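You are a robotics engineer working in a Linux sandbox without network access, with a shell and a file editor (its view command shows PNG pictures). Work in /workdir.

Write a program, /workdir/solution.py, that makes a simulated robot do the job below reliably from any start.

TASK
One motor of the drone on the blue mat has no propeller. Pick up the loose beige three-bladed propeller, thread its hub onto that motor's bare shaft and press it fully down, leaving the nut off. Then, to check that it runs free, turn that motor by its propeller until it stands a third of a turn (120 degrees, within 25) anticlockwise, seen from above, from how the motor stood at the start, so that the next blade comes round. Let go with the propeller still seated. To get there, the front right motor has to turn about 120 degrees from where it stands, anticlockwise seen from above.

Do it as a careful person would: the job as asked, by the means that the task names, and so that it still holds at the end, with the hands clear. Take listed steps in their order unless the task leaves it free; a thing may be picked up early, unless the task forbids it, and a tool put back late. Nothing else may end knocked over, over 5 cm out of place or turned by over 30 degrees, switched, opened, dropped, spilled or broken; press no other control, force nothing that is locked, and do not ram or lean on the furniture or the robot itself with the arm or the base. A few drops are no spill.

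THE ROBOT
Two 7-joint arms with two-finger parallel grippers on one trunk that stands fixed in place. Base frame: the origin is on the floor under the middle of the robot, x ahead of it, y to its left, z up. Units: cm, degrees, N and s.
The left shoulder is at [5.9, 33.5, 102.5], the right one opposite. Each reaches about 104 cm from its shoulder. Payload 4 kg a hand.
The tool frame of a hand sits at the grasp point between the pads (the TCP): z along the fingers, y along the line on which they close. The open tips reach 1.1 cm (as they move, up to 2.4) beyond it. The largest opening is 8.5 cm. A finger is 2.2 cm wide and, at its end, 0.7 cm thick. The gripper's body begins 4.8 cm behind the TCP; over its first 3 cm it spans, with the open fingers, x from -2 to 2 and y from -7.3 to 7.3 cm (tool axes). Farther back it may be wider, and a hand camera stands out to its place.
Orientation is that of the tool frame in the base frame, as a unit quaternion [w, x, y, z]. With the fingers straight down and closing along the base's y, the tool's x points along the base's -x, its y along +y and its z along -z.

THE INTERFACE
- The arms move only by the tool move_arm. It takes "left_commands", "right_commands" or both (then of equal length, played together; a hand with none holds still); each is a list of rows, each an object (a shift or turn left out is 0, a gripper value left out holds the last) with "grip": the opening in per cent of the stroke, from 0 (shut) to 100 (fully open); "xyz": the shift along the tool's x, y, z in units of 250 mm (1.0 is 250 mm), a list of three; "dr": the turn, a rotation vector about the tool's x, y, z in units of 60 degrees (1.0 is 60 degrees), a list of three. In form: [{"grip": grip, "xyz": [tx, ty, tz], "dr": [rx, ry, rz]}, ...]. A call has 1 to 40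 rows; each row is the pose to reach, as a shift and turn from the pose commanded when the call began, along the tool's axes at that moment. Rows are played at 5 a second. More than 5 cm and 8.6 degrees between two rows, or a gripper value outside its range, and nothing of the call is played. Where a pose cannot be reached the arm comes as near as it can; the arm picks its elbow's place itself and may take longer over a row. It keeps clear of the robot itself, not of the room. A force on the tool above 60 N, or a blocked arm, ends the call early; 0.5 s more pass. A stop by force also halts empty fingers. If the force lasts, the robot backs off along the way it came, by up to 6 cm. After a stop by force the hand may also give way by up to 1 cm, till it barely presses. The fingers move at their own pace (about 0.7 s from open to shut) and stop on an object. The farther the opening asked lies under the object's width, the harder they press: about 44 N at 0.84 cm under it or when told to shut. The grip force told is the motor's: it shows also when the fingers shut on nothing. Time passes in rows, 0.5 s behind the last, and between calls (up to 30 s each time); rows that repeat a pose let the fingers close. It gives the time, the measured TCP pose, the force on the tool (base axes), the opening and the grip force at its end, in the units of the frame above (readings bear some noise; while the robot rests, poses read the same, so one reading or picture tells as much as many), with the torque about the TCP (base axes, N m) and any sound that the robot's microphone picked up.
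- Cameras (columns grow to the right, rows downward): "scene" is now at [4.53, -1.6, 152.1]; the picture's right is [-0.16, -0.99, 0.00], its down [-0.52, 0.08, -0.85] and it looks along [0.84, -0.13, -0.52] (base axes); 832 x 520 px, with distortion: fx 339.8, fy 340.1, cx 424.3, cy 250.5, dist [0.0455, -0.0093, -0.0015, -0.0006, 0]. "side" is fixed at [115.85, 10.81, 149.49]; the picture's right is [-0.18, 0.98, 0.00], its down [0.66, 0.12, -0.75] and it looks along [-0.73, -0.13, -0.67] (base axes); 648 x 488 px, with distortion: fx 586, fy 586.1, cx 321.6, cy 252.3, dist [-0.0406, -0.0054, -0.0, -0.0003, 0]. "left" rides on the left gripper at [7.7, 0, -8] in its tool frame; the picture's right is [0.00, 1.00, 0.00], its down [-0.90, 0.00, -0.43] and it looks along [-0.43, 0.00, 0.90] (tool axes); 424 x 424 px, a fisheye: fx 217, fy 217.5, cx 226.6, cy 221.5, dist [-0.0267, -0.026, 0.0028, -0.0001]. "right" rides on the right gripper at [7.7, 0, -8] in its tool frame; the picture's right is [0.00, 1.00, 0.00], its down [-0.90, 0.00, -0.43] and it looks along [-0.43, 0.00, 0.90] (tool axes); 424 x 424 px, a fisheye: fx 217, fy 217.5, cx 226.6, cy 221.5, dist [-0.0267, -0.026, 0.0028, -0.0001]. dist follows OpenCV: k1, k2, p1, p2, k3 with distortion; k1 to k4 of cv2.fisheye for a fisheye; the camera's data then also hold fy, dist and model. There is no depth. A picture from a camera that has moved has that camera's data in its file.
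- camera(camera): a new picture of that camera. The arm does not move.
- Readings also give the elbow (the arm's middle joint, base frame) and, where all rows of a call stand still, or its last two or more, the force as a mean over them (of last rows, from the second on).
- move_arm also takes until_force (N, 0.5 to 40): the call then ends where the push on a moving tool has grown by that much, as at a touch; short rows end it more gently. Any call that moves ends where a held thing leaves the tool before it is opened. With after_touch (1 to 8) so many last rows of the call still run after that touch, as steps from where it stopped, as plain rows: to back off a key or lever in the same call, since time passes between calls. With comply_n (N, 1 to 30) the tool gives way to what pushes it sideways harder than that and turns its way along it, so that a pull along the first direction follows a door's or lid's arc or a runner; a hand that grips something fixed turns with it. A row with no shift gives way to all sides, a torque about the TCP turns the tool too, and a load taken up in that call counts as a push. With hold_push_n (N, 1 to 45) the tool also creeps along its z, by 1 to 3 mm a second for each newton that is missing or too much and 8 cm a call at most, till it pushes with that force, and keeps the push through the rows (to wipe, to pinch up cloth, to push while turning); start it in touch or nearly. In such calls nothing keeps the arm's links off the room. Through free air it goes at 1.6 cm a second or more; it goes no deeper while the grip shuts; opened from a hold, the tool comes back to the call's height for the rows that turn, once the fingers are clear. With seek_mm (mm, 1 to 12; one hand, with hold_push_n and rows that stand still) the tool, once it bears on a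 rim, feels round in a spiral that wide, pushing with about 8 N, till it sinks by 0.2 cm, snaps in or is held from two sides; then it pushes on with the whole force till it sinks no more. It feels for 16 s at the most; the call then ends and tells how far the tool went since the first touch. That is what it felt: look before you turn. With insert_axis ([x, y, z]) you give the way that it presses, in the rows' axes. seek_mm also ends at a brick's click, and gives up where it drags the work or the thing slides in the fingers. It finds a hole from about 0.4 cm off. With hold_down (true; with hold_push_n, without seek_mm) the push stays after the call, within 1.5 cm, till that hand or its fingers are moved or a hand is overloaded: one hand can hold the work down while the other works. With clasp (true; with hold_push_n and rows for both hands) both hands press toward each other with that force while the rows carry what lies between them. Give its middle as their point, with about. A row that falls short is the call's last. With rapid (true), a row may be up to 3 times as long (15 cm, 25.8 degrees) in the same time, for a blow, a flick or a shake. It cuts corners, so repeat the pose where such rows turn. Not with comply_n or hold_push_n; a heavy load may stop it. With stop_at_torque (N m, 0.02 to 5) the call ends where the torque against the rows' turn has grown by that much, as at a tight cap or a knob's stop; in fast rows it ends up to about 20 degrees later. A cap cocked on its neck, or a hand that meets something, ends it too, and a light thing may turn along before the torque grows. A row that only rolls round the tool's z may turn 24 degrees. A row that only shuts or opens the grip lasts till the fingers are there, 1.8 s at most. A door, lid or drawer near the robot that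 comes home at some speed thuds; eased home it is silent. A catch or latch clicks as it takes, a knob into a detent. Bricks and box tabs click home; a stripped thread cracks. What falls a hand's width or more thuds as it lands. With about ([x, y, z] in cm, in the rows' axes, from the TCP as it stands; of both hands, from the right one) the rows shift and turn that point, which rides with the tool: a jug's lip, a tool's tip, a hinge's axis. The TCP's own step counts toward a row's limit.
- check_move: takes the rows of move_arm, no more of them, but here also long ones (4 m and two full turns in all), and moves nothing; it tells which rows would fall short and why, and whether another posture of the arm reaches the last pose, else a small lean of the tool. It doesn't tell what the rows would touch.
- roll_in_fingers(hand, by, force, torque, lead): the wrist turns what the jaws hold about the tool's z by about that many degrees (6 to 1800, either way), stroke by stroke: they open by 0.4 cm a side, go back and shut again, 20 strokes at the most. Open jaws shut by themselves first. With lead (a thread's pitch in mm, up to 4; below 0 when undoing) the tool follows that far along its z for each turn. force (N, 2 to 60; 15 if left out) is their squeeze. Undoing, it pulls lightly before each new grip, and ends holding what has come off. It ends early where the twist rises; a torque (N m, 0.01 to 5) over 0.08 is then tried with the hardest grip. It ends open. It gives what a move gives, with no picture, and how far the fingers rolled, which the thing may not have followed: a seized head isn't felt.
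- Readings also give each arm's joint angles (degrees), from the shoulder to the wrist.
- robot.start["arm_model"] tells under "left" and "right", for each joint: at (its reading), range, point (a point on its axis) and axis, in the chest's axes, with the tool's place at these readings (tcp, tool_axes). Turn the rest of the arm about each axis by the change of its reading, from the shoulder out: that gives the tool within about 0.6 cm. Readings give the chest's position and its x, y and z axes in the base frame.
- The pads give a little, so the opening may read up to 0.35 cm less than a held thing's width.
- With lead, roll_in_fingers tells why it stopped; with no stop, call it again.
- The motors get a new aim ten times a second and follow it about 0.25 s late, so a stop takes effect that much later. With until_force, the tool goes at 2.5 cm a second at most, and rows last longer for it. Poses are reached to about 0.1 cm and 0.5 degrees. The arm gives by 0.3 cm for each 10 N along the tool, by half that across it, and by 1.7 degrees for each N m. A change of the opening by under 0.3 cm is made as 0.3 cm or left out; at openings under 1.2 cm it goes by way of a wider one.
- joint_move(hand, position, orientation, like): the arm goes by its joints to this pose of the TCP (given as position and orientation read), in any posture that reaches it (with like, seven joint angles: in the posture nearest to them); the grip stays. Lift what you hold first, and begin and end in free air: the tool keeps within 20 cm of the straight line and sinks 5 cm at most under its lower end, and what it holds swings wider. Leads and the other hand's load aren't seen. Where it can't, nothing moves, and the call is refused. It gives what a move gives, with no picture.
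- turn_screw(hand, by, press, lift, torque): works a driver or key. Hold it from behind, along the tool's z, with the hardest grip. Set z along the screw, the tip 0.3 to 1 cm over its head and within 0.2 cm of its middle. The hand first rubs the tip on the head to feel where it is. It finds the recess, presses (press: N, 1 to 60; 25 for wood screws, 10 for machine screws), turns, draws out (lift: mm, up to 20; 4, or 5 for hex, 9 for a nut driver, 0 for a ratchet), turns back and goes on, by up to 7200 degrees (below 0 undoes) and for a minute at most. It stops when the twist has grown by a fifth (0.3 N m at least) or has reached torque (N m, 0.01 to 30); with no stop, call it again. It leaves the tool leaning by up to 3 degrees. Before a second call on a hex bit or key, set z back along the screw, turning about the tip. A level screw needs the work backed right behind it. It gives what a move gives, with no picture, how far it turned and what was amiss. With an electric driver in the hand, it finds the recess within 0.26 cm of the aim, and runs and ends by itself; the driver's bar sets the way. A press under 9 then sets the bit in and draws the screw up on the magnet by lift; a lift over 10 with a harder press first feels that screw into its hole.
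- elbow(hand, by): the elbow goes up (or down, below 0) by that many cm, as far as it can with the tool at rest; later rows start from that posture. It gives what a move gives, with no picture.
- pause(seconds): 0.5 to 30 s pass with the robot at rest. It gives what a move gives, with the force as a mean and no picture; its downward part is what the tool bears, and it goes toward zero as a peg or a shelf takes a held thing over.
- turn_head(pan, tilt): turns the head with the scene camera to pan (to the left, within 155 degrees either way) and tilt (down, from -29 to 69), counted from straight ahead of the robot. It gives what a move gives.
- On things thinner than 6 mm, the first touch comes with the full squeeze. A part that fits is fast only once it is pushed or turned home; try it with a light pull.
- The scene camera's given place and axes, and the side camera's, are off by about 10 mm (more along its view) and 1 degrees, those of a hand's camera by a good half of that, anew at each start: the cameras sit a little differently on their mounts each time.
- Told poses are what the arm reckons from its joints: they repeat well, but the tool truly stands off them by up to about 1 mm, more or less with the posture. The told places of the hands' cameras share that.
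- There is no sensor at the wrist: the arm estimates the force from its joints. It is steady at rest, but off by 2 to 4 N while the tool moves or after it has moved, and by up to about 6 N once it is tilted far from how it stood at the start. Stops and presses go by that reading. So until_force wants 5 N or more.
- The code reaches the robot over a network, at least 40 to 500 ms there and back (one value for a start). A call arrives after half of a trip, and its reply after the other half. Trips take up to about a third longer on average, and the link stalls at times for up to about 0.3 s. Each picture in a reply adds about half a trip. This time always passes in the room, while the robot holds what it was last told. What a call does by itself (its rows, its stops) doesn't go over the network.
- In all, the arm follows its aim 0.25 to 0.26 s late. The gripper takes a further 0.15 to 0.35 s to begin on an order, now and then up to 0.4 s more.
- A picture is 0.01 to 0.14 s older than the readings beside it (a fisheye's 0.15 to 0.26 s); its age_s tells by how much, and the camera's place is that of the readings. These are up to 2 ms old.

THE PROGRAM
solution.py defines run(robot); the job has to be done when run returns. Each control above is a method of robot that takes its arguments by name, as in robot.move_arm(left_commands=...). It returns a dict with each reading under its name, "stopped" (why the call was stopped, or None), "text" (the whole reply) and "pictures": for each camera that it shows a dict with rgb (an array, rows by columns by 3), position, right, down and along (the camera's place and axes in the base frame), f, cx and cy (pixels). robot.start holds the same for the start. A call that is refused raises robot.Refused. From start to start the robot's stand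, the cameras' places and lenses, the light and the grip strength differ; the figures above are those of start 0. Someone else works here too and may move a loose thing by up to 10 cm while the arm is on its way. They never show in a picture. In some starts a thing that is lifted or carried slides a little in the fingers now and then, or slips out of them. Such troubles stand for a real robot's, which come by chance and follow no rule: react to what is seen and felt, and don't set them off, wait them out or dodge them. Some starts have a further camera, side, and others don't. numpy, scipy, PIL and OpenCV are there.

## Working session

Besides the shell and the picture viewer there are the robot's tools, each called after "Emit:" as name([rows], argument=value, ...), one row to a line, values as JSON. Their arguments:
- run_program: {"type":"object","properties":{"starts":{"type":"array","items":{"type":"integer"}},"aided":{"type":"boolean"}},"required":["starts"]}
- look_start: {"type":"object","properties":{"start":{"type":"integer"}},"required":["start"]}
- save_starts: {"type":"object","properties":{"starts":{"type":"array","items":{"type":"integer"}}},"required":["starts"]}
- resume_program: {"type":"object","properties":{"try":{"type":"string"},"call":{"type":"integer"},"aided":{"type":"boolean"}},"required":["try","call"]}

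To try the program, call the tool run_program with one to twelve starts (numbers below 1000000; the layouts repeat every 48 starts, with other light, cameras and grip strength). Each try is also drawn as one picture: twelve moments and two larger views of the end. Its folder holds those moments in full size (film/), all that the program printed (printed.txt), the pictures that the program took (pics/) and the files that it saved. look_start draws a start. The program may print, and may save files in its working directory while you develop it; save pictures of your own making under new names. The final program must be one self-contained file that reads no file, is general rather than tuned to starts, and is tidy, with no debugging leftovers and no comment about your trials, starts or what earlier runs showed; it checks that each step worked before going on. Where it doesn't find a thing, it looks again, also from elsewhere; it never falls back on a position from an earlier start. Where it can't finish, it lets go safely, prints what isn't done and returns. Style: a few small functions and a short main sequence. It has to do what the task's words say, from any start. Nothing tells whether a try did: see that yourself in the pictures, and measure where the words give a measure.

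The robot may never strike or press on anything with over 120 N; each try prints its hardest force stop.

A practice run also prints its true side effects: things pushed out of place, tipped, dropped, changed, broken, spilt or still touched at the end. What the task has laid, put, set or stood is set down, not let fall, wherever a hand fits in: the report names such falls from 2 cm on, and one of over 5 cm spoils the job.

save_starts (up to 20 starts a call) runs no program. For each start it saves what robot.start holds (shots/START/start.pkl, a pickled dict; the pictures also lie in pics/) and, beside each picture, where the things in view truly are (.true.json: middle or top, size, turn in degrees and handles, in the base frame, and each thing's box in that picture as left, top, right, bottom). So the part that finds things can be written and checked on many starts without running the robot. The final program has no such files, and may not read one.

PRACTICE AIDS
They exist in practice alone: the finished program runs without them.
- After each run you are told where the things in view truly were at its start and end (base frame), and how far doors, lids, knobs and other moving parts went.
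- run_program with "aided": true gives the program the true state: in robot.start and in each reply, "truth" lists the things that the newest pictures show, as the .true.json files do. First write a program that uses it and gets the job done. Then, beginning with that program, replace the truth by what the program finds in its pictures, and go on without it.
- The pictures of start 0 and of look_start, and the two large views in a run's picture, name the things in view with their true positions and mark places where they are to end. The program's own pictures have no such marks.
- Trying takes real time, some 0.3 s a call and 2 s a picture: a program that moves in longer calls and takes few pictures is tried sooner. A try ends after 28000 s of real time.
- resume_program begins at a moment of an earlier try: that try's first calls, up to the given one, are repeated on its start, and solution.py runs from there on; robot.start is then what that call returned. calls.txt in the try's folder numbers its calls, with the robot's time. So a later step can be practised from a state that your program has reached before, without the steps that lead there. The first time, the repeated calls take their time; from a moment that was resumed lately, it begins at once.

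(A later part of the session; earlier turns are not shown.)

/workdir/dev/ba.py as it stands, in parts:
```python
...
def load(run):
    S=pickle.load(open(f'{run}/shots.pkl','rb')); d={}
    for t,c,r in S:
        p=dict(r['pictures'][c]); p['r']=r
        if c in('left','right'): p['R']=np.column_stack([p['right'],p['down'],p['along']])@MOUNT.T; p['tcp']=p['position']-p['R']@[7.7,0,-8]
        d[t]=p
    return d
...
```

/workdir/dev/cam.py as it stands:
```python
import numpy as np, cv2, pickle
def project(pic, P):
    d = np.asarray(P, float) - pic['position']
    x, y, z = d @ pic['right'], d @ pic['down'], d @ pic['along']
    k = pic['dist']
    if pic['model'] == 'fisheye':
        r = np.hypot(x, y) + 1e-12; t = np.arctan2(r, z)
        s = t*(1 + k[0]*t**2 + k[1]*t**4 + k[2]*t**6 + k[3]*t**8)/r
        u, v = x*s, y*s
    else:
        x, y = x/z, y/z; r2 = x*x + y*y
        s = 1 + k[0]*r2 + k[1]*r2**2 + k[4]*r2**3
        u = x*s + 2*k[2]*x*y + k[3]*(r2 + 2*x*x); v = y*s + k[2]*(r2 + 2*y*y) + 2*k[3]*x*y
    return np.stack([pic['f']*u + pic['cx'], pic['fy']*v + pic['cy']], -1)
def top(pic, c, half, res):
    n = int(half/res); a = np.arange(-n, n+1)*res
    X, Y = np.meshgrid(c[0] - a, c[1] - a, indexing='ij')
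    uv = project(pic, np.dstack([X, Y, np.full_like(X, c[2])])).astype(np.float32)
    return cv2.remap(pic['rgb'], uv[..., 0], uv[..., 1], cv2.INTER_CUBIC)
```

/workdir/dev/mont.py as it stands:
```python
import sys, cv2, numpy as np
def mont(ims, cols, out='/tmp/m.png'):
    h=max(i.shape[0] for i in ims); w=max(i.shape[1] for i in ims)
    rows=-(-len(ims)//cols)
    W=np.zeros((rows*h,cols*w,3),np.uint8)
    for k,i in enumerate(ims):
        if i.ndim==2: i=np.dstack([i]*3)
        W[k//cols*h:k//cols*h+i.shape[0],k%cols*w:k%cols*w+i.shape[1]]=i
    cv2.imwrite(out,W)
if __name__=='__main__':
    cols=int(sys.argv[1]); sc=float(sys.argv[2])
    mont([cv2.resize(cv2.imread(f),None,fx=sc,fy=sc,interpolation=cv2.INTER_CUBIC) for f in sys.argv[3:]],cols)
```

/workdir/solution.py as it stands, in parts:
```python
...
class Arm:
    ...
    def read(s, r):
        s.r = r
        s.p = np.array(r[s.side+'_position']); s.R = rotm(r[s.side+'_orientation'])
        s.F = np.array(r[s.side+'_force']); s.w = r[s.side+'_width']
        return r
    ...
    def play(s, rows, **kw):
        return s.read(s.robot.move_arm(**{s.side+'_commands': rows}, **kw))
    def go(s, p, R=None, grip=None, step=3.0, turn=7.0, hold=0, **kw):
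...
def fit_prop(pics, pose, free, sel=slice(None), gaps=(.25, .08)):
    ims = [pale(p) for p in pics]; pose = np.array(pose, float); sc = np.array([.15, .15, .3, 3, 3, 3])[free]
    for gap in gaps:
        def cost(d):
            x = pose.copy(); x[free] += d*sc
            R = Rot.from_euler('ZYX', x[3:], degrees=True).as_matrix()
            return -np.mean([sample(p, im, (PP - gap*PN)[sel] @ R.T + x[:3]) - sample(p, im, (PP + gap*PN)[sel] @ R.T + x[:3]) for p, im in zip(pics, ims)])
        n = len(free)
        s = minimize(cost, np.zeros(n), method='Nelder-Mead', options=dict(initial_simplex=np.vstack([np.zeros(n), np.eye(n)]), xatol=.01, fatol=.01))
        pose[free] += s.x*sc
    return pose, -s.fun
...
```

View /tmp/m.png

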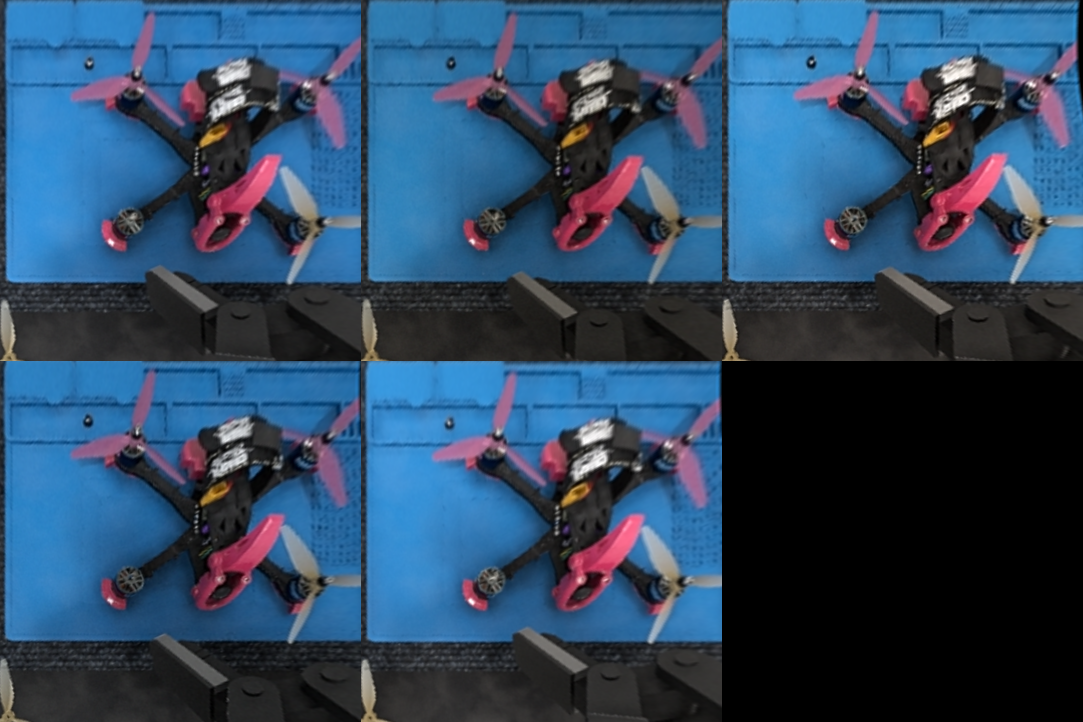

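```bash
cd /workdir; cat > dev/main.py <<'E'
"""Thread the loose propeller onto the drone's bare motor, press it home and turn it a third of a turn.

The right hand does the work. It leans forward so that its camera looks straight down on the
fingertips. Lengths are in cm and angles in degrees, in the base frame.
"""
import itertools

import cv2
import numpy as np
from scipy.ndimage import map_coordinates
from scipy.optimize import least_squares, minimize
from scipy.spatial.transform import Rotation

UP = np.array([0, 0, 1.0])
SHOULDER = np.array([5.9, -33.5, 102.5])
TIP = np.array([-1.1, 0, 2.35])  # lower corner of the shut fingertips, in the tool frame
MOUNT = np.array([[0, 1, 0], [-.903, 0, -.43], [-.43, 0, .903]])  # camera axes from tool axes
CLEAR = 13.0  # height over the bench at which the fingertips pass over the drone
BELL = 3.0  # top of the motor's bell over the bench
ON_TIP, SEATED = 2.23, 0.73  # the hub's middle over the bell: resting on the shaft's end, and home
FLATS = 22  # hand's heading from a blade's at which the pads lie flat on the hub
GOAL = 120


class Unfinished(Exception):
    """A step that could not be done."""


# ---------------------------------------------------------------- geometry

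def heading(angle):
    angle = np.radians(angle)
    return np.stack([np.cos(angle), np.sin(angle), 0 * angle], -1)


def bearing(vector):
    return np.degrees(np.arctan2(vector[1], vector[0]))


def wrap(angle, period):
    return (angle + period / 2) % period - period / 2


def turned(yaw, pitch=0, roll=0):
    return Rotation.from_euler('ZYX', [yaw, pitch, roll], degrees=True).as_matrix()


def lean(yaw, tilt=35, roll=0):
    """Tool axes with the fingers leaning from straight down towards yaw, the camera ahead."""
    return turned(yaw, -tilt, 180) @ turned(roll)


def propeller_outline():
    """Points on the propeller's edge, and the outward normals there."""
    r = np.linspace(.9, 6.3, 28)
    stations = [.75, 1.3, 2.2, 3, 4, 5, 6.4]
    right = np.interp(r, stations, [-.26, -.44, -.67, -.65, -.54, -.38, -.13])
    left = np.interp(r, stations, [.29, .47, .67, .72, .71, .65, .46])
    hub, bore = heading(np.arange(30, 91, 10)), heading(np.arange(0, 120, 15))
    points = np.vstack([np.c_[r, right, 0 * r], np.c_[r, left, 0 * r],
                        [[6.52, y, 0] for y in (0, .1, .2, .3)], .675 * hub, .22 * bore])
    normals = np.vstack([[[0, -1, 0]] * 28, [[0, 1, 0]] * 28, [[1, 0, 0]] * 4, hub, -bore])
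    return [np.vstack([a @ turned(k).T for k in (0, 120, 240)]) for a in (points, normals)]


def bell_pattern():
    """Points on top of a bare motor, and how bright they are: a rim and six pairs of spokes."""
    x, y = np.mgrid[-1.3:1.31:.05, -1.3:1.31:.05].reshape(2, -1)
    r = np.hypot(x, y)
    across = abs(r * np.sin(wrap(np.arctan2(y, x), np.pi / 3)))
    bright = np.exp(-(np.minimum(abs(across - .215), abs(r - 1.27)) / .11) ** 2)
    keep = (r > .5) & (r < 1.3)
    return np.c_[x, y, 0 * x][keep], bright[keep]


EDGE, OUTWARD = propeller_outline()
AHEAD = (abs(EDGE[:, 1]) < .45) | (EDGE[:, 0] > 2.2)  # the part of it that the fingers never hide
SPOKES, SHINE = bell_pattern()


# ---------------------------------------------------------------- the robot

class View:
    """A fisheye picture, with layers that bring out the propeller, bare metal and the mat."""

    def __init__(self, picture, correction):
        self.picture = picture
        rgb = picture['rgb'].astype(np.float32)
        self.pale = cv2.GaussianBlur(rgb[..., :2].min(2), (0, 0), .7)
        self.metal = cv2.GaussianBlur(np.log(rgb.min(2) + 10), (0, 0), .5)
        self.grey = 255 * (rgb.mean(2) / 255) ** .6
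        self.blue = np.float32((rgb[..., 2] > 1.4 * rgb[..., 0] + 20) & (rgb[..., 1] > rgb[..., 0]))
        self.focal = np.array([picture['f'], picture['fy']])
        self.centre = np.array([picture['cx'], picture['cy']])
        self.place(correction)

    def place(self, correction):
        axes = np.column_stack([self.picture[k] for k in ('right', 'down', 'along')])
        self.origin = self.picture['position'] + axes @ MOUNT @ correction[:3]
        self.axes = axes @ Rotation.from_rotvec(correction[3:]).as_matrix()

    def stretch(self, angle):
        return np.polyval([*self.picture['dist'][3::-1], 1], angle ** 2)

    def pixels(self, points):
        local = (points - self.origin) @ self.axes
        r = np.linalg.norm(local[..., :2], axis=-1, keepdims=True) + 1e-9
        angle = np.minimum(np.arctan2(r, local[..., 2:]), 1.3)
        return self.centre + self.focal * local[..., :2] * angle * self.stretch(angle) / r

    def rays(self, pixels):
        flat = (pixels - self.centre) / self.focal
        angle = r = np.linalg.norm(flat, axis=-1, keepdims=True) + 1e-9
        for _ in range(8):
            angle = r / self.stretch(angle)
        return np.c_[flat * np.sin(angle) / r, np.cos(angle)] @ self.axes.T

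    def sample(self, layer, points):
        pixels = self.pixels(points)
        return map_coordinates(layer, [pixels[..., 1], pixels[..., 0]], order=1)


class Hand:
    """One arm, steered by the lower corner of its fingertips."""

    def __init__(self, robot, side):
        self.robot, self.side, self.correction = robot, side, np.zeros(6)
        self.read(robot.start)

    def read(self, reply):
        w, x, y, z = reply[self.side + '_orientation']
        self.axes = Rotation.from_quat([x, y, z, w]).as_matrix()
        self.tcp = np.array(reply[self.side + '_position'])
        self.tip = self.tcp + self.axes @ TIP
        self.width, self.stopped = reply[self.side + '_width'], reply['stopped']

    def follow(self, poses, grip=None, **stops):
        """Play a list of (tip, axes), until something stops it."""
        for first in range(0, len(poses), 40):
            rows = [{'xyz': list(self.axes.T @ (tip - axes @ TIP - self.tcp) / 25),
                     'dr': list(Rotation.from_matrix(self.axes.T @ axes).as_rotvec(degrees=True) / 60),
                     **({} if grip is None else {'grip': grip})} for tip, axes in poses[first:first + 40]]
            self.read(self.robot.move_arm(**{self.side + '_commands': rows}, **stops))
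            if self.stopped:
                break

    def go(self, tip, axes=None, grip=None, step=3.0, rest=2, **stops):
        way = np.asarray(tip) - self.tip
        turn = Rotation.from_matrix(np.eye(3) if axes is None else self.axes.T @ axes).as_rotvec()
        count = int(max(np.linalg.norm(way) / step, np.degrees(np.linalg.norm(turn)) / 7)) + 1
        poses = [(self.tip + k * way, self.axes @ Rotation.from_rotvec(k * turn).as_matrix())
                 for k in np.arange(1, count + 1) / count]
        self.follow(poses + poses[-1:] * rest, grip, **stops)

    def shift(self, way, **options):
        self.go(self.tip + way, **options)

    def rise(self, height):
        if self.tip[2] < height - .2:
            self.shift((height - self.tip[2]) * UP, step=1.5, rest=0)

    def grip(self, opening):
        self.shift(0 * UP, grip=opening)

    def look(self, tip=None, axes=None):
        if tip is not None:
            self.go(tip, axes)
        return View(self.robot.camera(camera=self.side)['pictures'][self.side], self.correction)

    def holds_hub(self):
        return 1.0 < self.width < 1.55


def facing(point):
    """The hand's easiest heading at a point."""
    return bearing(point[:3] - SHOULDER) - 8


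# ---------------------------------------------------------------- seeing

def grid(centre, half, cell):
    """Points of a level square; rows run along x and columns along y."""
    steps = np.arange(-round(half / cell), round(half / cell) + 1) * cell
    return centre + np.dstack([*np.meshgrid(steps, steps, indexing='ij'), np.zeros((len(steps),) * 2)])


def shared_features(views, centre):
    """For each pair of views, the pixels at which both show the same details near centre."""
    cell, found, pairs = .1, [], []
    plane = grid(centre, 24, cell)
    for view in views:
        keys, marks = cv2.SIFT_create(contrastThreshold=.015).detectAndCompute(
            np.uint8(view.sample(view.grey, plane)), None)
        if len(keys) > 10:
            pixels = view.pixels(plane[0, 0] + cell * np.array([[k.pt[1], k.pt[0], 0] for k in keys]))
            keep = np.linalg.norm(pixels - view.centre, axis=1) < 185
            found.append((view, pixels[keep], marks[keep]))
    for (a, pixels_a, marks_a), (b, pixels_b, marks_b) in itertools.combinations(found, 2):
        good = [m[0] for m in cv2.BFMatcher().knnMatch(marks_a, marks_b, k=2)
                if len(m) == 2 and m[0].distance < .7 * m[1].distance]
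        if len(good) > 5:
            pairs.append((a, pixels_a[[m.queryIdx for m in good]], b, pixels_b[[m.trainIdx for m in good]]))
    return pairs


def crossing(a, pixels_a, b, pixels_b):
    """By how many pixels matched rays miss each other, and at what height they pass."""
    ray_a, ray_b, base = a.rays(pixels_a), b.rays(pixels_b), b.origin - a.origin
    normal = np.cross(ray_a, ray_b)
    miss = a.focal[0] * normal @ base / np.linalg.norm(np.c_[np.cross(base, ray_a), np.cross(base, ray_b)], axis=1)
    depth = (np.cross(base, ray_b) * normal).sum(1) / (normal ** 2).sum(1)
    return miss, a.origin[2] + depth * ray_a[:, 2]


def bench_height(pairs):
    miss, height = np.hstack([crossing(*pair) for pair in pairs])
    return np.median(height[abs(miss) < 3])


def calibrate(views, pairs):
    """The error of the camera's mount that makes matched rays meet."""
    def misses(correction):
        for view in views:
            view.place(correction)
        return np.hstack([crossing(*pair)[0] for pair in pairs])

    correction = np.zeros(6)
    for scale in (2, .4):
        correction = least_squares(misses, correction, loss='cauchy', f_scale=scale).x
    return correction, np.median(abs(misses(correction)))


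def likeness(image, points, values, turns, cell):
    """Correlation of a plan image with a pattern, for each of the given turns of it."""
    half, scores = int(abs(points).max() * 1.1 / cell) + 1, []
    for turn in turns:
        total, count = np.zeros((2, 2 * half + 1, 2 * half + 1), np.float32)
        cells = tuple(np.int32(np.round((points @ turned(turn).T)[:, :2].T / cell)) + half)
        np.add.at(total, cells, values)
        np.add.at(count, cells, 1)
        score = cv2.matchTemplate(np.pad(image, half), total / np.maximum(count, 1),
                                  cv2.TM_CCOEFF_NORMED, mask=np.float32(count > 0))
        scores.append(cv2.dilate(np.where(abs(score) < .999, score, 0), np.ones((3, 3))))
    return np.array(scores)


def peaks(scores, plane, turns, count):
    """The best few separate matches, as (x, y, z, turn)."""
    best = scores.max(0)
    for _ in range(count):
        cell = np.unravel_index(best.argmax(), best.shape)
        yield np.r_[plane[cell], turns[scores[:, cell[0], cell[1]].argmax()]]
        best[np.linalg.norm(plane - plane[cell], axis=2) < 3] = -1


def climb(score, pose, steps):
    """Raise score(pose) by varying the entries that have a step; returns the score and the pose."""
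    moves = np.diag(steps)[np.nonzero(steps)]
    simplex = np.vstack([np.zeros(len(moves)), np.eye(len(moves))])
    best = minimize(lambda x: -score(pose + x @ moves), simplex[0], method='Nelder-Mead',
                    options={'initial_simplex': simplex, 'xatol': .01, 'fatol': .01})
    return -best.fun, pose + best.x @ moves


def fit_propeller(views, guesses, steps, part=slice(None), gaps=(.25, .08)):
    """Contrast across the outline, and the pose (x, y, z, yaw, pitch, roll) where it is highest."""
    def contrast(pose):
        sides = (EDGE + np.multiply.outer([-gap, gap], OUTWARD))[:, part] @ turned(*pose[3:]).T + pose[:3]
        return np.mean([np.subtract(*view.sample(view.pale, sides)) for view in views])

    fits = []
    for pose in guesses:
        for gap in gaps:
            score, pose = climb(contrast, pose, steps)
        fits.append((score, pose))
    return max(fits, key=lambda fit: fit[0])


def fit_motor(views, place, steps=(.1, .1, .2, 4)):
    """Correlation with a bare motor, and the pose (x, y, z, turn) of its top where it is highest."""
    def correlation(pose):
        points = SPOKES @ turned(pose[3]).T + pose[:3]
        return np.mean([np.corrcoef(view.sample(view.metal, points) + 1e-6 * SHINE, SHINE)[0, 1] for view in views])

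    return max((climb(correlation, np.r_[place[:3], turn], steps) for turn in range(0, 60, 10)),
               key=lambda fit: fit[0])


def mat_area(view, plane):
    """Which cells of the plane are blue, and which lie within the outline of the largest blue patch."""
    blue = np.uint8(view.sample(view.blue, plane) > .5)
    patches = cv2.findContours(cv2.morphologyEx(blue, cv2.MORPH_OPEN, np.ones((5, 5))),
                               cv2.RETR_EXTERNAL, cv2.CHAIN_APPROX_SIMPLE)[0]
    inside = np.zeros_like(blue)
    if patches:
        cv2.fillConvexPoly(inside, cv2.convexHull(max(patches, key=cv2.contourArea)), 1)
    return blue > 0, inside > 0


def spot_motor(views, centre):
    """The likeliest places of a bare motor on the mat."""
    cell, turns, scores = .1, np.arange(0, 60, 10), []
    plane = grid(centre + BELL * UP, 22, cell)
    for view in views:
        blue, inside = mat_area(view, plane)
        drone = cv2.erode(np.uint8(inside & ~cv2.medianBlur(np.uint8(blue), 7).astype(bool)), np.ones((13, 13)))
        scores.append(drone * likeness(view.sample(view.metal, plane), SPOKES, SHINE, turns, cell))
    return peaks(np.sort(scores, axis=0)[-3:].mean(0), plane, turns, 3)


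def spot_propeller(views, centre, half):
    """The likeliest poses of a propeller that lies at the height of centre."""
    cell, turns = .2, np.arange(0, 120, 5)
    plane = grid(centre, half, cell)
    points, values = np.vstack([EDGE - .3 * OUTWARD, EDGE + .45 * OUTWARD]), np.repeat([1, 0], len(EDGE))
    scores = [likeness(view.sample(view.pale, plane), points, values, turns, cell) for view in views]
    return [np.r_[peak, 0, 0] for peak in peaks(np.mean(scores, 0), plane, turns, 3)]


# ---------------------------------------------------------------- the steps

def find_mat(hand):
    """The middle of the blue mat and of the drone on it, at the height of the bench."""
    hand.go([48, -18, 106], lean(90, 0), rest=0)
    for across in (-8, 12, -28):
        views = [hand.look([60, across + side, 104], lean(20, 28)) for side in (7, -7)]
        pairs = shared_features(views, np.array([78, across, 80]))
        if pairs:
            plane = grid(np.array([80, across, bench_height(pairs)]), 45, .3)
            blue, inside = mat_area(views[1], plane)
            if inside.sum() * .3 ** 2 > 300:
                return plane[inside].mean(0), plane[inside & ~blue].mean(0)
    raise Unfinished('the blue mat was not found')


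def survey(hand, mat):
    """Look at the mat from varied poses to calibrate the camera; returns the views and the bench's height."""
    yaw = facing(mat) + 10
    over = mat + turned(yaw) @ [-11, 5, CLEAR]
    views, poses = [], [([0, 0, 2], 0, 35, 50), ([-3, 0, 2], 0, 35, -50), ([-4, 0, 0], 0, 22, 0),
                        ([4, 0, 0], 0, 45, 0), ([0, -4, 0], -35, 38, 0), ([0, 4, 0], 35, 38, 0)]
    for again in range(2):
        views += [hand.look(over + way + 2 * again * UP, lean(yaw + turn, tilt, roll)) for way, turn, tilt, roll in poses]
        pairs = shared_features(views, over - CLEAR * UP)
        if len(pairs) > 5:
            hand.correction, miss = calibrate(views, pairs)
            log('calib', hand.correction[:3], np.degrees(hand.correction[3:]), miss, sum(len(p[1]) for p in pairs), bench_height(pairs))
            if miss < .6:
                return views, bench_height(pairs)
    raise Unfinished('the hand camera could not be calibrated')


def find_motor(hand, mat, views):
    """The pose of the bare motor, confirmed from straight above."""
    for aside in ([-5, 8, 0], [-5, -8, 0], [5, 0, 0]):
        for guess in spot_motor(views, mat):
            over = np.r_[guess[:2], mat[2] + CLEAR - 1]
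            close = [hand.look(over + [-2, side, 0], lean(facing(guess))) for side in (-3, 3)]
            score, motor = fit_motor(close, next(spot_motor(close, np.r_[guess[:2], mat[2]])))
            log('motor', guess, score, motor)
            if score > .45:
                return motor
        views = [hand.look(mat + aside + [-3, side, CLEAR], lean(facing(mat))) for side in (-4, 4)]
    raise Unfinished('the bare motor was not found')


def find_propeller(hand, near, bench):
    """The pose of the loose propeller, measured from just over it."""
    for aside in ([0, 0, 0], [-10, 8, 0], [4, 14, 0], [-10, -14, 0]):
        hand.rise(bench + CLEAR)
        over = np.r_[near[:2], bench + CLEAR + 2] + aside
        views = [hand.look(over + [0, side, 0], lean(facing(over))) for side in (-5, 5)]
        for guess in spot_propeller(views, np.r_[over[:2], bench], 28):
            score, pose = fit_propeller(views, [guess], [.2, .2, .4, 3, 0, 0], gaps=(.4, .15))
            log('prop', guess[:4], score, pose[:4])
            if score > 25 and pose[2] < bench + 2:
                return pose
    raise Unfinished('the loose propeller was not found')


def pick(hand, pose):
    """Take the hub between the fingertips, astride one blade. Tells whether it is held."""
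    yaw = facing(pose) + wrap(pose[3] + FLATS - facing(pose), 120)
    axes, views = lean(yaw), []
    hand.go(np.r_[pose[:2], hand.tip[2]], axes, grip=60, rest=0)
    for way in ([-1, 3, 6], [-1, -3, 6], [0, 0, 2.5]):
        views.append(hand.look(pose[:3] + turned(yaw) @ way, axes))
    guess = np.r_[pose[:3], yaw - FLATS, 0, 0]
    score, pose = fit_propeller(views, [guess], [.15, .15, .3, 3, 3, 3])
    last, _ = fit_propeller(views[-1:], [pose], [.03, .03, 0, .5, 0, 0], gaps=(.08,))
    log('close', score, last, pose)
    if min(score, last) < 20:
        return False
    axes, ahead = lean(pose[3] + FLATS), heading(pose[3] + FLATS)
    pinch = pose[:3] - .13 * UP
    hand.go(pinch + .5 * ahead + UP, axes, grip=19)
    hand.go(pinch + .5 * ahead, axes, step=.3, until_force=6)
    hand.go(pinch - .1 * ahead, axes, step=.08, rest=1)
    hand.grip(0)
    log('gripped', hand.width, hand.tip - pose[:3])
    return hand.holds_hub()


def hub_in_hand(hand, view):
    """The held propeller's hub, from the fingertips in tool axes, and its yaw; None if it is not seen there."""
    yaw = bearing(hand.axes[:, 2])
    guesses = [np.r_[hand.tip + .12 * UP - .15 * heading(yaw), yaw - turn, 0, 0] for turn in (5, FLATS, 35)]
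    score, pose = fit_propeller([view], guesses, [.15, .15, 0, 3, 0, 0], AHEAD)
    log('in hand', hand.width, score, turned(-yaw) @ (pose[:3] - hand.tip), pose[3] - yaw)
    return (hand.axes.T @ (pose[:3] - hand.tip), pose[3]) if score > 15 and hand.holds_hub() else None


def take_aim(hand, motor):
    """Measure the motor through two gaps between the held blades, then the hub in the hand."""
    yaw = facing(motor)
    views = [hand.look(motor[:3] + 3.5 * UP - 4.2 * heading(yaw - FLATS + gap), lean(yaw)) for gap in (60, -60)]
    score, seen = fit_motor(views, motor)
    log('aim', score, seen)
    if score < .45:
        raise Unfinished('the bare motor is out of sight')
    motor[:] = *seen[:3], motor[3] + wrap(seen[3] - motor[3], 60)
    return hub_in_hand(hand, views[-1])


def lower_hub(hand, hub, target):
    """Bring the hub over target, the top of the bell, and lower it till it touches. Tells whether it slid on."""
    axes = lean(facing(target))
    hand.go(target + 3.2 * UP - axes @ hub, axes)
    for _ in range(6):
        error = target + (ON_TIP + .35) * UP - hand.tip - hand.axes @ hub
        if np.linalg.norm(error[:2]) < .025 and abs(error[2]) < .15:
            break
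        hand.shift(error, step=.3, rest=1)
    hand.shift(-(ON_TIP + .35 - SEATED - .2) * UP, step=.05, rest=0, until_force=5)
    log('lowered', _, error, hand.tip + hand.axes @ hub - target, hand.width, hand.stopped)
    return (hand.tip + hand.axes @ hub - target)[2] < ON_TIP - .7


def thread(hand, motor):
    """Feel for the shaft with the hub. Returns the propeller's yaw once it is on, else None."""
    hand.rise(motor[2] + 3.5)
    tries = [0 * UP] * 2 + [r * heading(a) for r in (.09, .17) for a in (0, 180, 60, 240, 120, 300)]
    for count, offset in enumerate(tries):
        if count < 2 or count % 2 == 0:
            held = take_aim(hand, motor)
        if held is None or not hand.holds_hub():
            return None
        if lower_hub(hand, held[0], motor[:3] + offset):
            return held[1]
        hand.rise(motor[2] + 3.2)
    return None


def release(hand):
    hand.grip(22)
    hand.shift(.3 * heading(bearing(hand.axes[:, 2])), rest=0)
    hand.shift(2.5 * UP, step=.8, rest=0)


def set_down(hand, place):
    """Put whatever is still held back on the bench."""
    if hand.holds_hub():
        hand.rise(place[2] + 7)
        hand.go(np.r_[place[:2], hand.tip[2]], lean(facing(place)), rest=0)
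        hand.go(place[:3] + UP, step=1.5, rest=0, until_force=6)
        hand.go(place[:3] - .2 * UP, step=.1, until_force=6)
        release(hand)


def yaw_on_motor(hand, motor, expected):
    """The yaw, nearest to the expected one, of the propeller on the motor; None if there is none on it."""
    hand.rise(motor[2] + 3.5)
    hand.go(motor[:3] + 4 * UP - 2.5 * heading(facing(motor)), lean(facing(motor)), grip=70)
    view = hand.look()
    guesses = [np.r_[motor[:3] + SEATED * UP, turn, 0, 0] for turn in range(0, 120, 10)]
    score, pose = fit_propeller([view], guesses, [.1, .1, 0, 3, 0, 0])
    log('on motor', score, pose[:3] - motor[:3], pose[3])
    if score > 15 and np.linalg.norm(pose[:2] - motor[:2]) < .3:
        return expected + wrap(pose[3] - expected, 120)


def press(hand, motor):
    """Push on the hub on both sides of the shaft. Tells whether it is fully down."""
    hand.go(motor[:3] + 2.6 * UP, lean(facing(motor)), grip=10)
    hand.go(motor[:3] + 1.6 * UP, step=.3, until_force=8)
    hand.shift(-1.2 * UP, step=.06, rest=0, until_force=14)
    height = hand.tip[2] - motor[2]
    log('pressed', hand.tip - motor[:3], hand.stopped)
    hand.shift(.5 * UP, step=.1, rest=0)
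    return SEATED - .2 < height < SEATED + .55


def push_blade(hand, motor, yaw, by, outward):
    """Sweep one blade round with a fingertip, on the side away from the drone's body."""
    way, axes = np.sign(by), lean(facing(motor))
    blade = outward + wrap(yaw + by / 2 - 20 * way - outward, 120) - by / 2 + 20 * way
    angles = np.linspace(blade - 45 * way, blade + by - 17 * way, int(abs(by) / 4) + 8)
    arc = motor[:3] + 4 * heading(angles) + .15 * UP
    hand.go(arc[0] + 3.2 * UP, axes, grip=0)
    hand.go(arc[0], axes, step=.8, rest=0, until_force=6)
    if not hand.stopped:
        hand.follow([(tip, axes) for tip in [*arc, arc[-1], arc[-2], arc[-3], arc[-4]]], until_force=10)
    log('pushed', blade, by, hand.stopped)


def fit(hand, mat, motor):
    """Get the propeller onto the shaft; returns its yaw minus the motor's turn."""
    near = motor[:3] + [-12, 6, 0]
    for _ in range(6):
        pose = find_propeller(hand, near, mat[2])
        near = pose[:3]
        if pick(hand, pose):
            yaw = thread(hand, motor)
            if yaw is None:
                set_down(hand, pose)
            else:
                release(hand)
                if yaw_on_motor(hand, motor, yaw) is not None:
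                    return yaw - motor[3]
        hand.rise(hand.tip[2] + 2)
        hand.grip(60)
    raise Unfinished('the propeller is not on the shaft')


def turn(hand, motor, yaw, goal, outward):
    """Turn the seated propeller, now at about yaw, to the goal."""
    for _ in range(5):
        yaw = yaw_on_motor(hand, motor, yaw)
        if yaw is None:
            raise Unfinished('the propeller is not seated')
        log('to go', goal - yaw)
        if abs(goal - yaw) < 9:
            return
        push_blade(hand, motor, yaw, goal - yaw, outward)
        yaw = goal
    raise Unfinished('the motor is not turned by a third of a turn')


def run(robot):
    hand = Hand(robot, 'right')
    Hand(robot, 'left').go([38, 38, 112], rest=0)
    try:
        mat, drone = find_mat(hand)
        log('mat', mat, drone)
        views, mat[2] = survey(hand, mat)
        motor = find_motor(hand, mat, views)
        goal = motor[3] + GOAL
        lead = fit(hand, mat, motor)
        if not (press(hand, motor) or press(hand, motor)):
            raise Unfinished('the propeller is not fully down')
        turn(hand, motor, motor[3] + lead, goal + lead, bearing(motor[:3] - drone))
        print('Done: the propeller is seated and the motor is turned.')
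    except (Unfinished, robot.Refused) as reason:
        print('Not done:', reason)
    hand.shift(10 * UP)
E
cat > dev/dbg.py <<'E'


# ---- development hooks
import pickle as _pk, time as _time
np.set_printoptions(precision=2, suppress=True, linewidth=200)
_T = {'truth': '', 'views': [], 't': 0, 'q': None}
def log(*a):
    a = [round(float(x), 2) if isinstance(x, (float, np.floating)) else x for x in a]
    print(f"{_T['t']:.0f}s#{len(_T['views'])}", *a, _T['truth'])
    _T['truth'] = ''
_look, _read = Hand.look, Hand.read
def _rd(self, r):
    _read(self, r); _T['t'] = r['time']; _T['q'] = r['right_joint angles']
    if _T['q'][5] > -5 and self.side == 'right': _T.setdefault('j6', []).append(_T['q'][5])
    if r['stopped'] and 'touch' not in r['stopped'] and 'push' not in r['stopped']: print('   stop:', r['stopped'][:150], self.tip)
def _lk(self, tip=None, axes=None):
    if tip is not None:
        self.go(tip, axes)
        if np.linalg.norm(self.tip - tip) > .5: print('   short', tip, self.tip, _T['q'])
    r = self.robot.camera(camera=self.side); tr = r.get('truth', [])
    c = [t for t in tr if t['name'] == 'propeller']; m = [t for t in tr if t['name'] == 'front right motor']
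    if m and c: c = [t for t in c if np.hypot(t['centre'][0] - m[0]['centre'][0] + .5, t['centre'][1] - m[0]['centre'][1] + 18.1) > 3]
    if tr: _T['truth'] = '| T ' + ' '.join(f"{t['centre']} y{t['yaw']} t{t.get('tilt')}" for t in c[:1]) + ''.join(f" M{t['centre'][:2]} {t['now']}" for t in m)
    _T['views'].append(dict(pic=r['pictures'][self.side], corr=self.correction, tip=self.tip, axes=self.axes, width=self.width, truth=tr, q=_T['q']))
    return View(r['pictures'][self.side], self.correction)
Hand.look, Hand.read = _lk, _rd
_run = run
def run(robot):
    t0 = _time.process_time()
    try: _run(robot)
    finally:
        _pk.dump(_T['views'], open('views.pkl', 'wb')); print('cpu', round(_time.process_time() - t0))
E
cat dev/main.py dev/dbg.py > solution.py
python3 - <<'E'
import sys; sys.path[:0]=['/workdir','/workdir/dev']
import solution as S, lib, numpy as np, time, pickle
print(abs(S.lean(20,35)-lib.lean(20,35)).max())
from ba import load
for s in range(5):
    d=load(f'runs/005_start{s}'); t=time.time()
    V=[S.View(d[k],np.zeros(6)) for k in ('c0','c1','c2','c3','c4','c5','c6')]
    c=np.array([*d['c0']['tcp'][:2]+[5,0],80.5])
    pairs=S.shared_features(V,c); x,m=S.calibrate(V,pairs); print(x[:3],np.degrees(x[3:]),m,S.bench_height(pairs),time.time()-t)
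    X=pickle.load(open('dev/X005.pkl','rb'))[s]; print('   ',X[:3],np.degrees(X[3:]))
    print(list(S.spot_motor(V,c+[8,-8,0])),time.time()-t)
    for g in S.spot_propeller([V[0],V[3]],c,28): print(g,S.fit_propeller([V[0],V[3],V[5]],[g],[.2,.2,.4,3,0,0],gaps=(.4,.15)))
    print(time.time()-t)
E
```

```text
1.3877787807814457e-16
[-0.17  0.3  -0.32] [-0.45  0.5   0.1 ] 0.1431979064555626 80.47685181608058 2.4284486770629883
    [-0.14  0.25 -0.33] [-0.5   0.6   0.02]
[array([80.12, -8.07, 83.5 , 40.  ]), array([ 86.62, -15.87,  83.5 ,  30.  ]), array([ 93.42, -16.27,  83.5 ,   0.  ])] 3.8813791275024414
[65.62  4.53 80.5   5.    0.    0.  ] (np.float64(58.98257064819336), array([65.97,  4.76, 80.52,  2.81,  0.  ,  0.  ]))
[ 97.02  -9.67  80.5  105.     0.     0.  ] (np.float64(23.467557907104492), array([ 93.01,  -7.96,  85.09, 103.75,   0.  ,   0.  ]))
[62.42 -2.27 80.5  65.    0.    0.  ] (np.float64(21.90654182434082), array([62.76, -1.29, 79.82, 63.33,  0.  ,  0.  ]))
4.653452157974243
[ 0.5   0.26 -0.49] [0.37 0.12 0.02] 0.15943031416982248 80.36066191102246 2.4157307147979736
    [ 0.48  0.33 -0.48] [ 0.42 -0.02  0.35]
[array([80.2 , -3.12, 83.5 , 40.  ]), array([ 86.7 , -10.92,  83.5 ,  40.  ]), array([ 93.6 , -11.52,  83.5 ,  40.  ])] 3.8813822269439697
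[65.7   9.38 80.5   5.    0.    0.  ] (np.float64(53.65847396850586), array([65.96,  9.59, 80.4 ,  3.14,  0.  ,  0.  ]))
[ 97.1   -4.62  80.5  105.     0.     0.  ] (np.float64(19.013057708740234), array([ 93.34,  -3.03,  84.88, 104.41,   0.  ,   0.  ]))
[62.9   3.18 80.5  65.    0.    0.  ] (np.float64(19.001300811767578), array([62.88,  3.5 , 80.02, 63.19,  0.  ,  0.  ]))
4.747162580490112
[ 0.1  -0.12 -0.01] [-0.71 -0.25  0.33] 0.1789087644477365 80.60580131925875 2.582285165786743
    [ 0.07 -0.12 -0.04] [-0.59 -0.24  0.36]
[array([75.2 , -3.11, 83.5 , 40.  ]), array([ 88.4 , -11.41,  83.5 ,  20.  ]), array([ 80.5 , -13.31,  83.5 ,   0.  ])] 4.048234701156616
[60.8   9.49 80.5   5.    0.    0.  ] (np.float64(66.92916870117188), array([60.98,  9.67, 80.55,  3.05,  0.  ,  0.  ]))
[ 92.    -4.71  80.5  105.     0.     0.  ] (np.float64(23.017318725585938), array([ 88.35,  -3.06,  84.82, 103.94,   0.  ,   0.  ]))
[57.6   2.69 80.5  65.    0.    0.  ] (np.float64(18.02743911743164), array([57.59,  3.15, 79.86, 63.36,  0.  ,  0.  ]))
4.871910572052002
[0.39 0.35 0.32] [-0.29 -0.14  0.1 ] 0.18205597601163395 80.83057245299068 2.3768458366394043
    [0.43 0.27 0.32] [-0.31  0.02 -0.13]
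[array([ 75.26, -12.99,  83.5 ,  40.  ]), array([ 88.46, -21.39,  83.5 ,  20.  ]), array([ 79.16, -20.09,  83.5 ,  40.  ])] 3.7312402725219727
[60.76 -0.39 80.5   5.    0.    0.  ] (np.float64(60.50242614746094), array([61.11, -0.18, 80.62,  2.87,  0.  ,  0.  ]))
[ 91.96 -14.79  80.5  105.     0.     0.  ] (np.float64(21.661619186401367), array([ 88.4 , -13.04,  84.89, 103.79,   0.  ,   0.  ]))
[57.56 -7.19 80.5  65.    0.    0.  ] (np.float64(16.629119873046875), array([57.67, -6.63, 79.83, 63.4 ,  0.  ,  0.  ]))
4.494837760925293
[ 0.43 -0.27 -0.33] [ 0.14 -0.22 -0.39] 0.16134064306776666 80.51872335342892 2.2735166549682617
    [ 0.45 -0.28 -0.33] [ 0.14 -0.21 -0.43]
[array([75.29, -8.09, 83.5 , 40.  ]), array([ 84.59, -17.69,  83.5 ,  40.  ]), array([ 76.79, -14.99,  83.5 ,  40.  ])] 3.6416053771972656
[60.79  4.41 80.5   5.    0.    0.  ] (np.float64(57.49297332763672), array([61.07,  4.68, 80.51,  3.12,  0.  ,  0.  ]))
[ 91.99  -9.79  80.5  105.     0.     0.  ] (np.float64(23.544374465942383), array([ 88.33,  -8.01,  84.89, 104.02,   0.  ,   0.  ]))
[57.59 -2.39 80.5  65.    0.    0.  ] (np.float64(16.469554901123047), array([58.  , -1.4 , 80.  , 63.66,  0.  ,  0.  ]))
4.403152227401733
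```

Emit:
run_program(starts=[5], aided=true)

```text
start 5: the program ran to its end; ended at 88 s after 67 calls; force stops 0; side effects: none; picture: runs/014_start5/film.png
truly, at the start (base frame, cm): front right motor middle [80.3, -8.0, 83.1], turned to -0.0 degrees (shut 0.0, open 360.0); propeller middle [67.3, 4.5, 80.4], turned -90.0 degrees; printed camera mount middle [74.5, 12.0, 81.2], turned -90.0 degrees; circuit board middle [75.0, 19.0, 80.6], turned -90.0 degrees; circuit board middle [75.0, 24.0, 80.6], turned -82.0 degrees
truly, at the end (base frame, cm): front right motor middle [80.3, -8.0, 83.1], turned to -0.0 degrees (shut 0.0, open 360.0); rear battery strap middle [91.7, -16.7, 86.5], turned to 0.0 degrees (shut -12.0, open 35.0); front battery strap middle [89.1, -17.3, 86.5], turned to -0.0 degrees (shut -12.0, open 35.0); propeller nut middle [93.9, -8.3, 84.9], turned -90.0 degrees; propeller middle [94.7, -7.6, 84.2], turned -90.0 degrees; rear right motor middle [93.9, -8.3, 83.1], turned to -0.0 degrees (shut 0.0, open 360.0); racing drone middle [86.8, -17.2, 85.3], turned 117.0 degrees; silicone work mat middle [89.8, -17.5, 80.8], turned -90.0 degrees; propeller nut middle [93.4, -26.4, 84.9], turned -90.0 degrees; propeller middle [92.7, -25.5, 84.2], turned -90.0 degrees; rear left motor middle [93.4, -26.4, 83.1], turned to -0.0 degrees (shut 0.0, open 360.0); inner screw box lid middle [102.9, -6.4, 81.2], turned to -0.0 degrees (shut 0.0, open 150.0); propeller nut middle [79.8, -26.1, 84.8], turned -90.0 degrees; propeller middle [79.6, -27.4, 84.2], turned -90.0 degrees; front left motor middle [79.8, -26.1, 83.1], turned to -0.0 degrees (shut 0.0, open 360.0); copper desoldering braid middle [112.0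, -17.8, 83.9]
truly, parts that move: front right motor turns from 0 (shut) to 360 (open) degrees: -0 at the start, -0 to -0 on the way, -0 at the end; front left motor turns from 0 (shut) to 360 (open) degrees: -0 at the start, -0 to -0 on the way, -0 at the end; solder reel turns from 0 (shut) to 360 (open) degrees: -0 at the start, -0 to -0 on the way, -0 at the end; front battery strap turns from -12 (shut) to 35 (open) degrees: -0 at the start, -0 to -0 on the way, -0 at the end; rear battery strap turns from -12 (shut) to 35 (open) degrees: 0 at the start, 0 to 0 on the way, 0 at the end; rear right motor turns from 0 (shut) to 360 (open) degrees: -0 at the start, -0 to -0 on the way, -0 at the end; rear left motor turns from 0 (shut) to 360 (open) degrees: -0 at the start, -0 to -0 on the way, -0 at the end; inner screw box lid turns from 0 (shut) to 150 (open) degrees: -0 at the start, -0 to -0 on the way, -0 at the end
11s#2 mat [ 90.27 -17.68  80.48] [ 89.95 -18.39  80.48] | T [67.3, 4.5, 80.4] y-90.0 t2 M[80.3, -8.0] -0.0
29s#8 calib [ 0.06 -0.28 -0.1 ] [-0.06  0.17  0.11] 0.16 1420 80.59 | T [94.7, -7.6, 84.2] y-90.0 t0 M[80.3, -8.0] -0.0
36s#10 motor [80.17 -8.18 83.59 40.  ] 0.39 [80.15 -8.08 83.45 40.02] | T [94.7, -7.6, 84.2] y-90.0 t0 M[80.3, -8.0] -0.0
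41s#12 motor [ 79.17 -16.88  83.59  50.  ] 0.31 [80.19 -8.05 83.69 39.46] | T [94.7, -7.6, 84.2] y-90.0 t0 M[80.3, -8.0] -0.0
45s#14 motor [ 88.47 -16.18  83.59  20.  ] 0.2 [ 82.27 -17.54  83.65  -6.52] | T [94.7, -7.6, 84.2] y-90.0 t0 M[80.3, -8.0] -0.0
54s#18 motor [80.07 -8.08 83.59 40.  ] 0.42 [80.16 -8.03 83.53 39.13] | T [94.7, -7.6, 84.2] y-90.0 t0 M[80.3, -8.0] -0.0
59s#20 motor [ 84.77 -17.58  83.59   0.  ] 0.24 [ 87.43 -16.06  86.    14.34] | T [94.7, -7.6, 84.2] y-90.0 t0 M[80.3, -8.0] -0.0
63s#22 motor [ 88.07 -18.18  83.59  40.  ] 0.19 [ 82.56 -17.47  84.29   3.72] | T [94.7, -7.6, 84.2] y-90.0 t0 M[80.3, -8.0] -0.0
72s#26 motor [ 79.57 -26.18  83.59  30.  ] 0.27 [ 79.68 -26.1   83.68  28.43] | T [92.7, -25.5, 84.2] y-90.0 t0 M[80.3, -8.0] -0.0
77s#28 motor [ 83.07 -18.28  83.59  50.  ] 0.24 [80.19 -7.95 83.46 39.14] | T [94.7, -7.6, 84.2] y-90.0 t0 M[80.3, -8.0] -0.0
82s#30 motor [ 88.77 -20.58  83.59  40.  ] 0.18 [ 91.83 -18.47  85.3   35.58] | T [92.7, -25.5, 84.2] y-90.0 t0 M[80.3, -8.0] -0.0
Not done: the bare motor was not found
cpu 12
```

```bash
cd /workdir; cat > dev/vw.py <<'E'
import sys; sys.path[:0]=['/workdir','/workdir/dev']
import pickle, numpy as np, cv2, importlib.util
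from mont import mont
sp=importlib.util.spec_from_file_location('S','/workdir/dev/main.py'); S=importlib.util.module_from_spec(sp); sp.loader.exec_module(S); S.log=print
np.set_printoptions(precision=2,suppress=True,linewidth=200)
def load(run):
    D=pickle.load(open(f'/workdir/runs/{run}/views.pkl','rb'))
    out=[]
    for d in D:
        v=S.View(d['pic'],d['corr']); v.d=d; out.append(v)
    return out
def plan(v,c,half,res):
    uv=v.pixels(S.grid(np.array(c[:3],float),half,res))[::-1,::-1].astype(np.float32)
    return np.ascontiguousarray(cv2.remap(v.picture['rgb'],np.ascontiguousarray(uv[...,0]),np.ascontiguousarray(uv[...,1]),cv2.INTER_CUBIC)[...,::-1])
def raw(v): return np.ascontiguousarray(v.picture['rgb'][...,::-1])
if __name__=='__main__':
    V=load(sys.argv[1]); ks=[int(k) for k in sys.argv[2:]]
    mont([cv2.putText(raw(V[k-1]),str(k),(5,20),0,.7,(0,255,0),2) for k in ks],min(3,len(ks)))
E
python3 - <<'E'
import sys; sys.path.insert(0,'/workdir/dev')
from vw import *
V=load('014_start5')
mont([raw(V[1]),raw(V[2]),raw(V[8]),plan(V[2],[80.2,-8,83.5],2.1,.01),plan(V[8],[80.2,-8,83.5],2.1,.01),plan(V[9],[80.2,-8,83.5],2.1,.01)],3)
E
```

```text
(no output)
```

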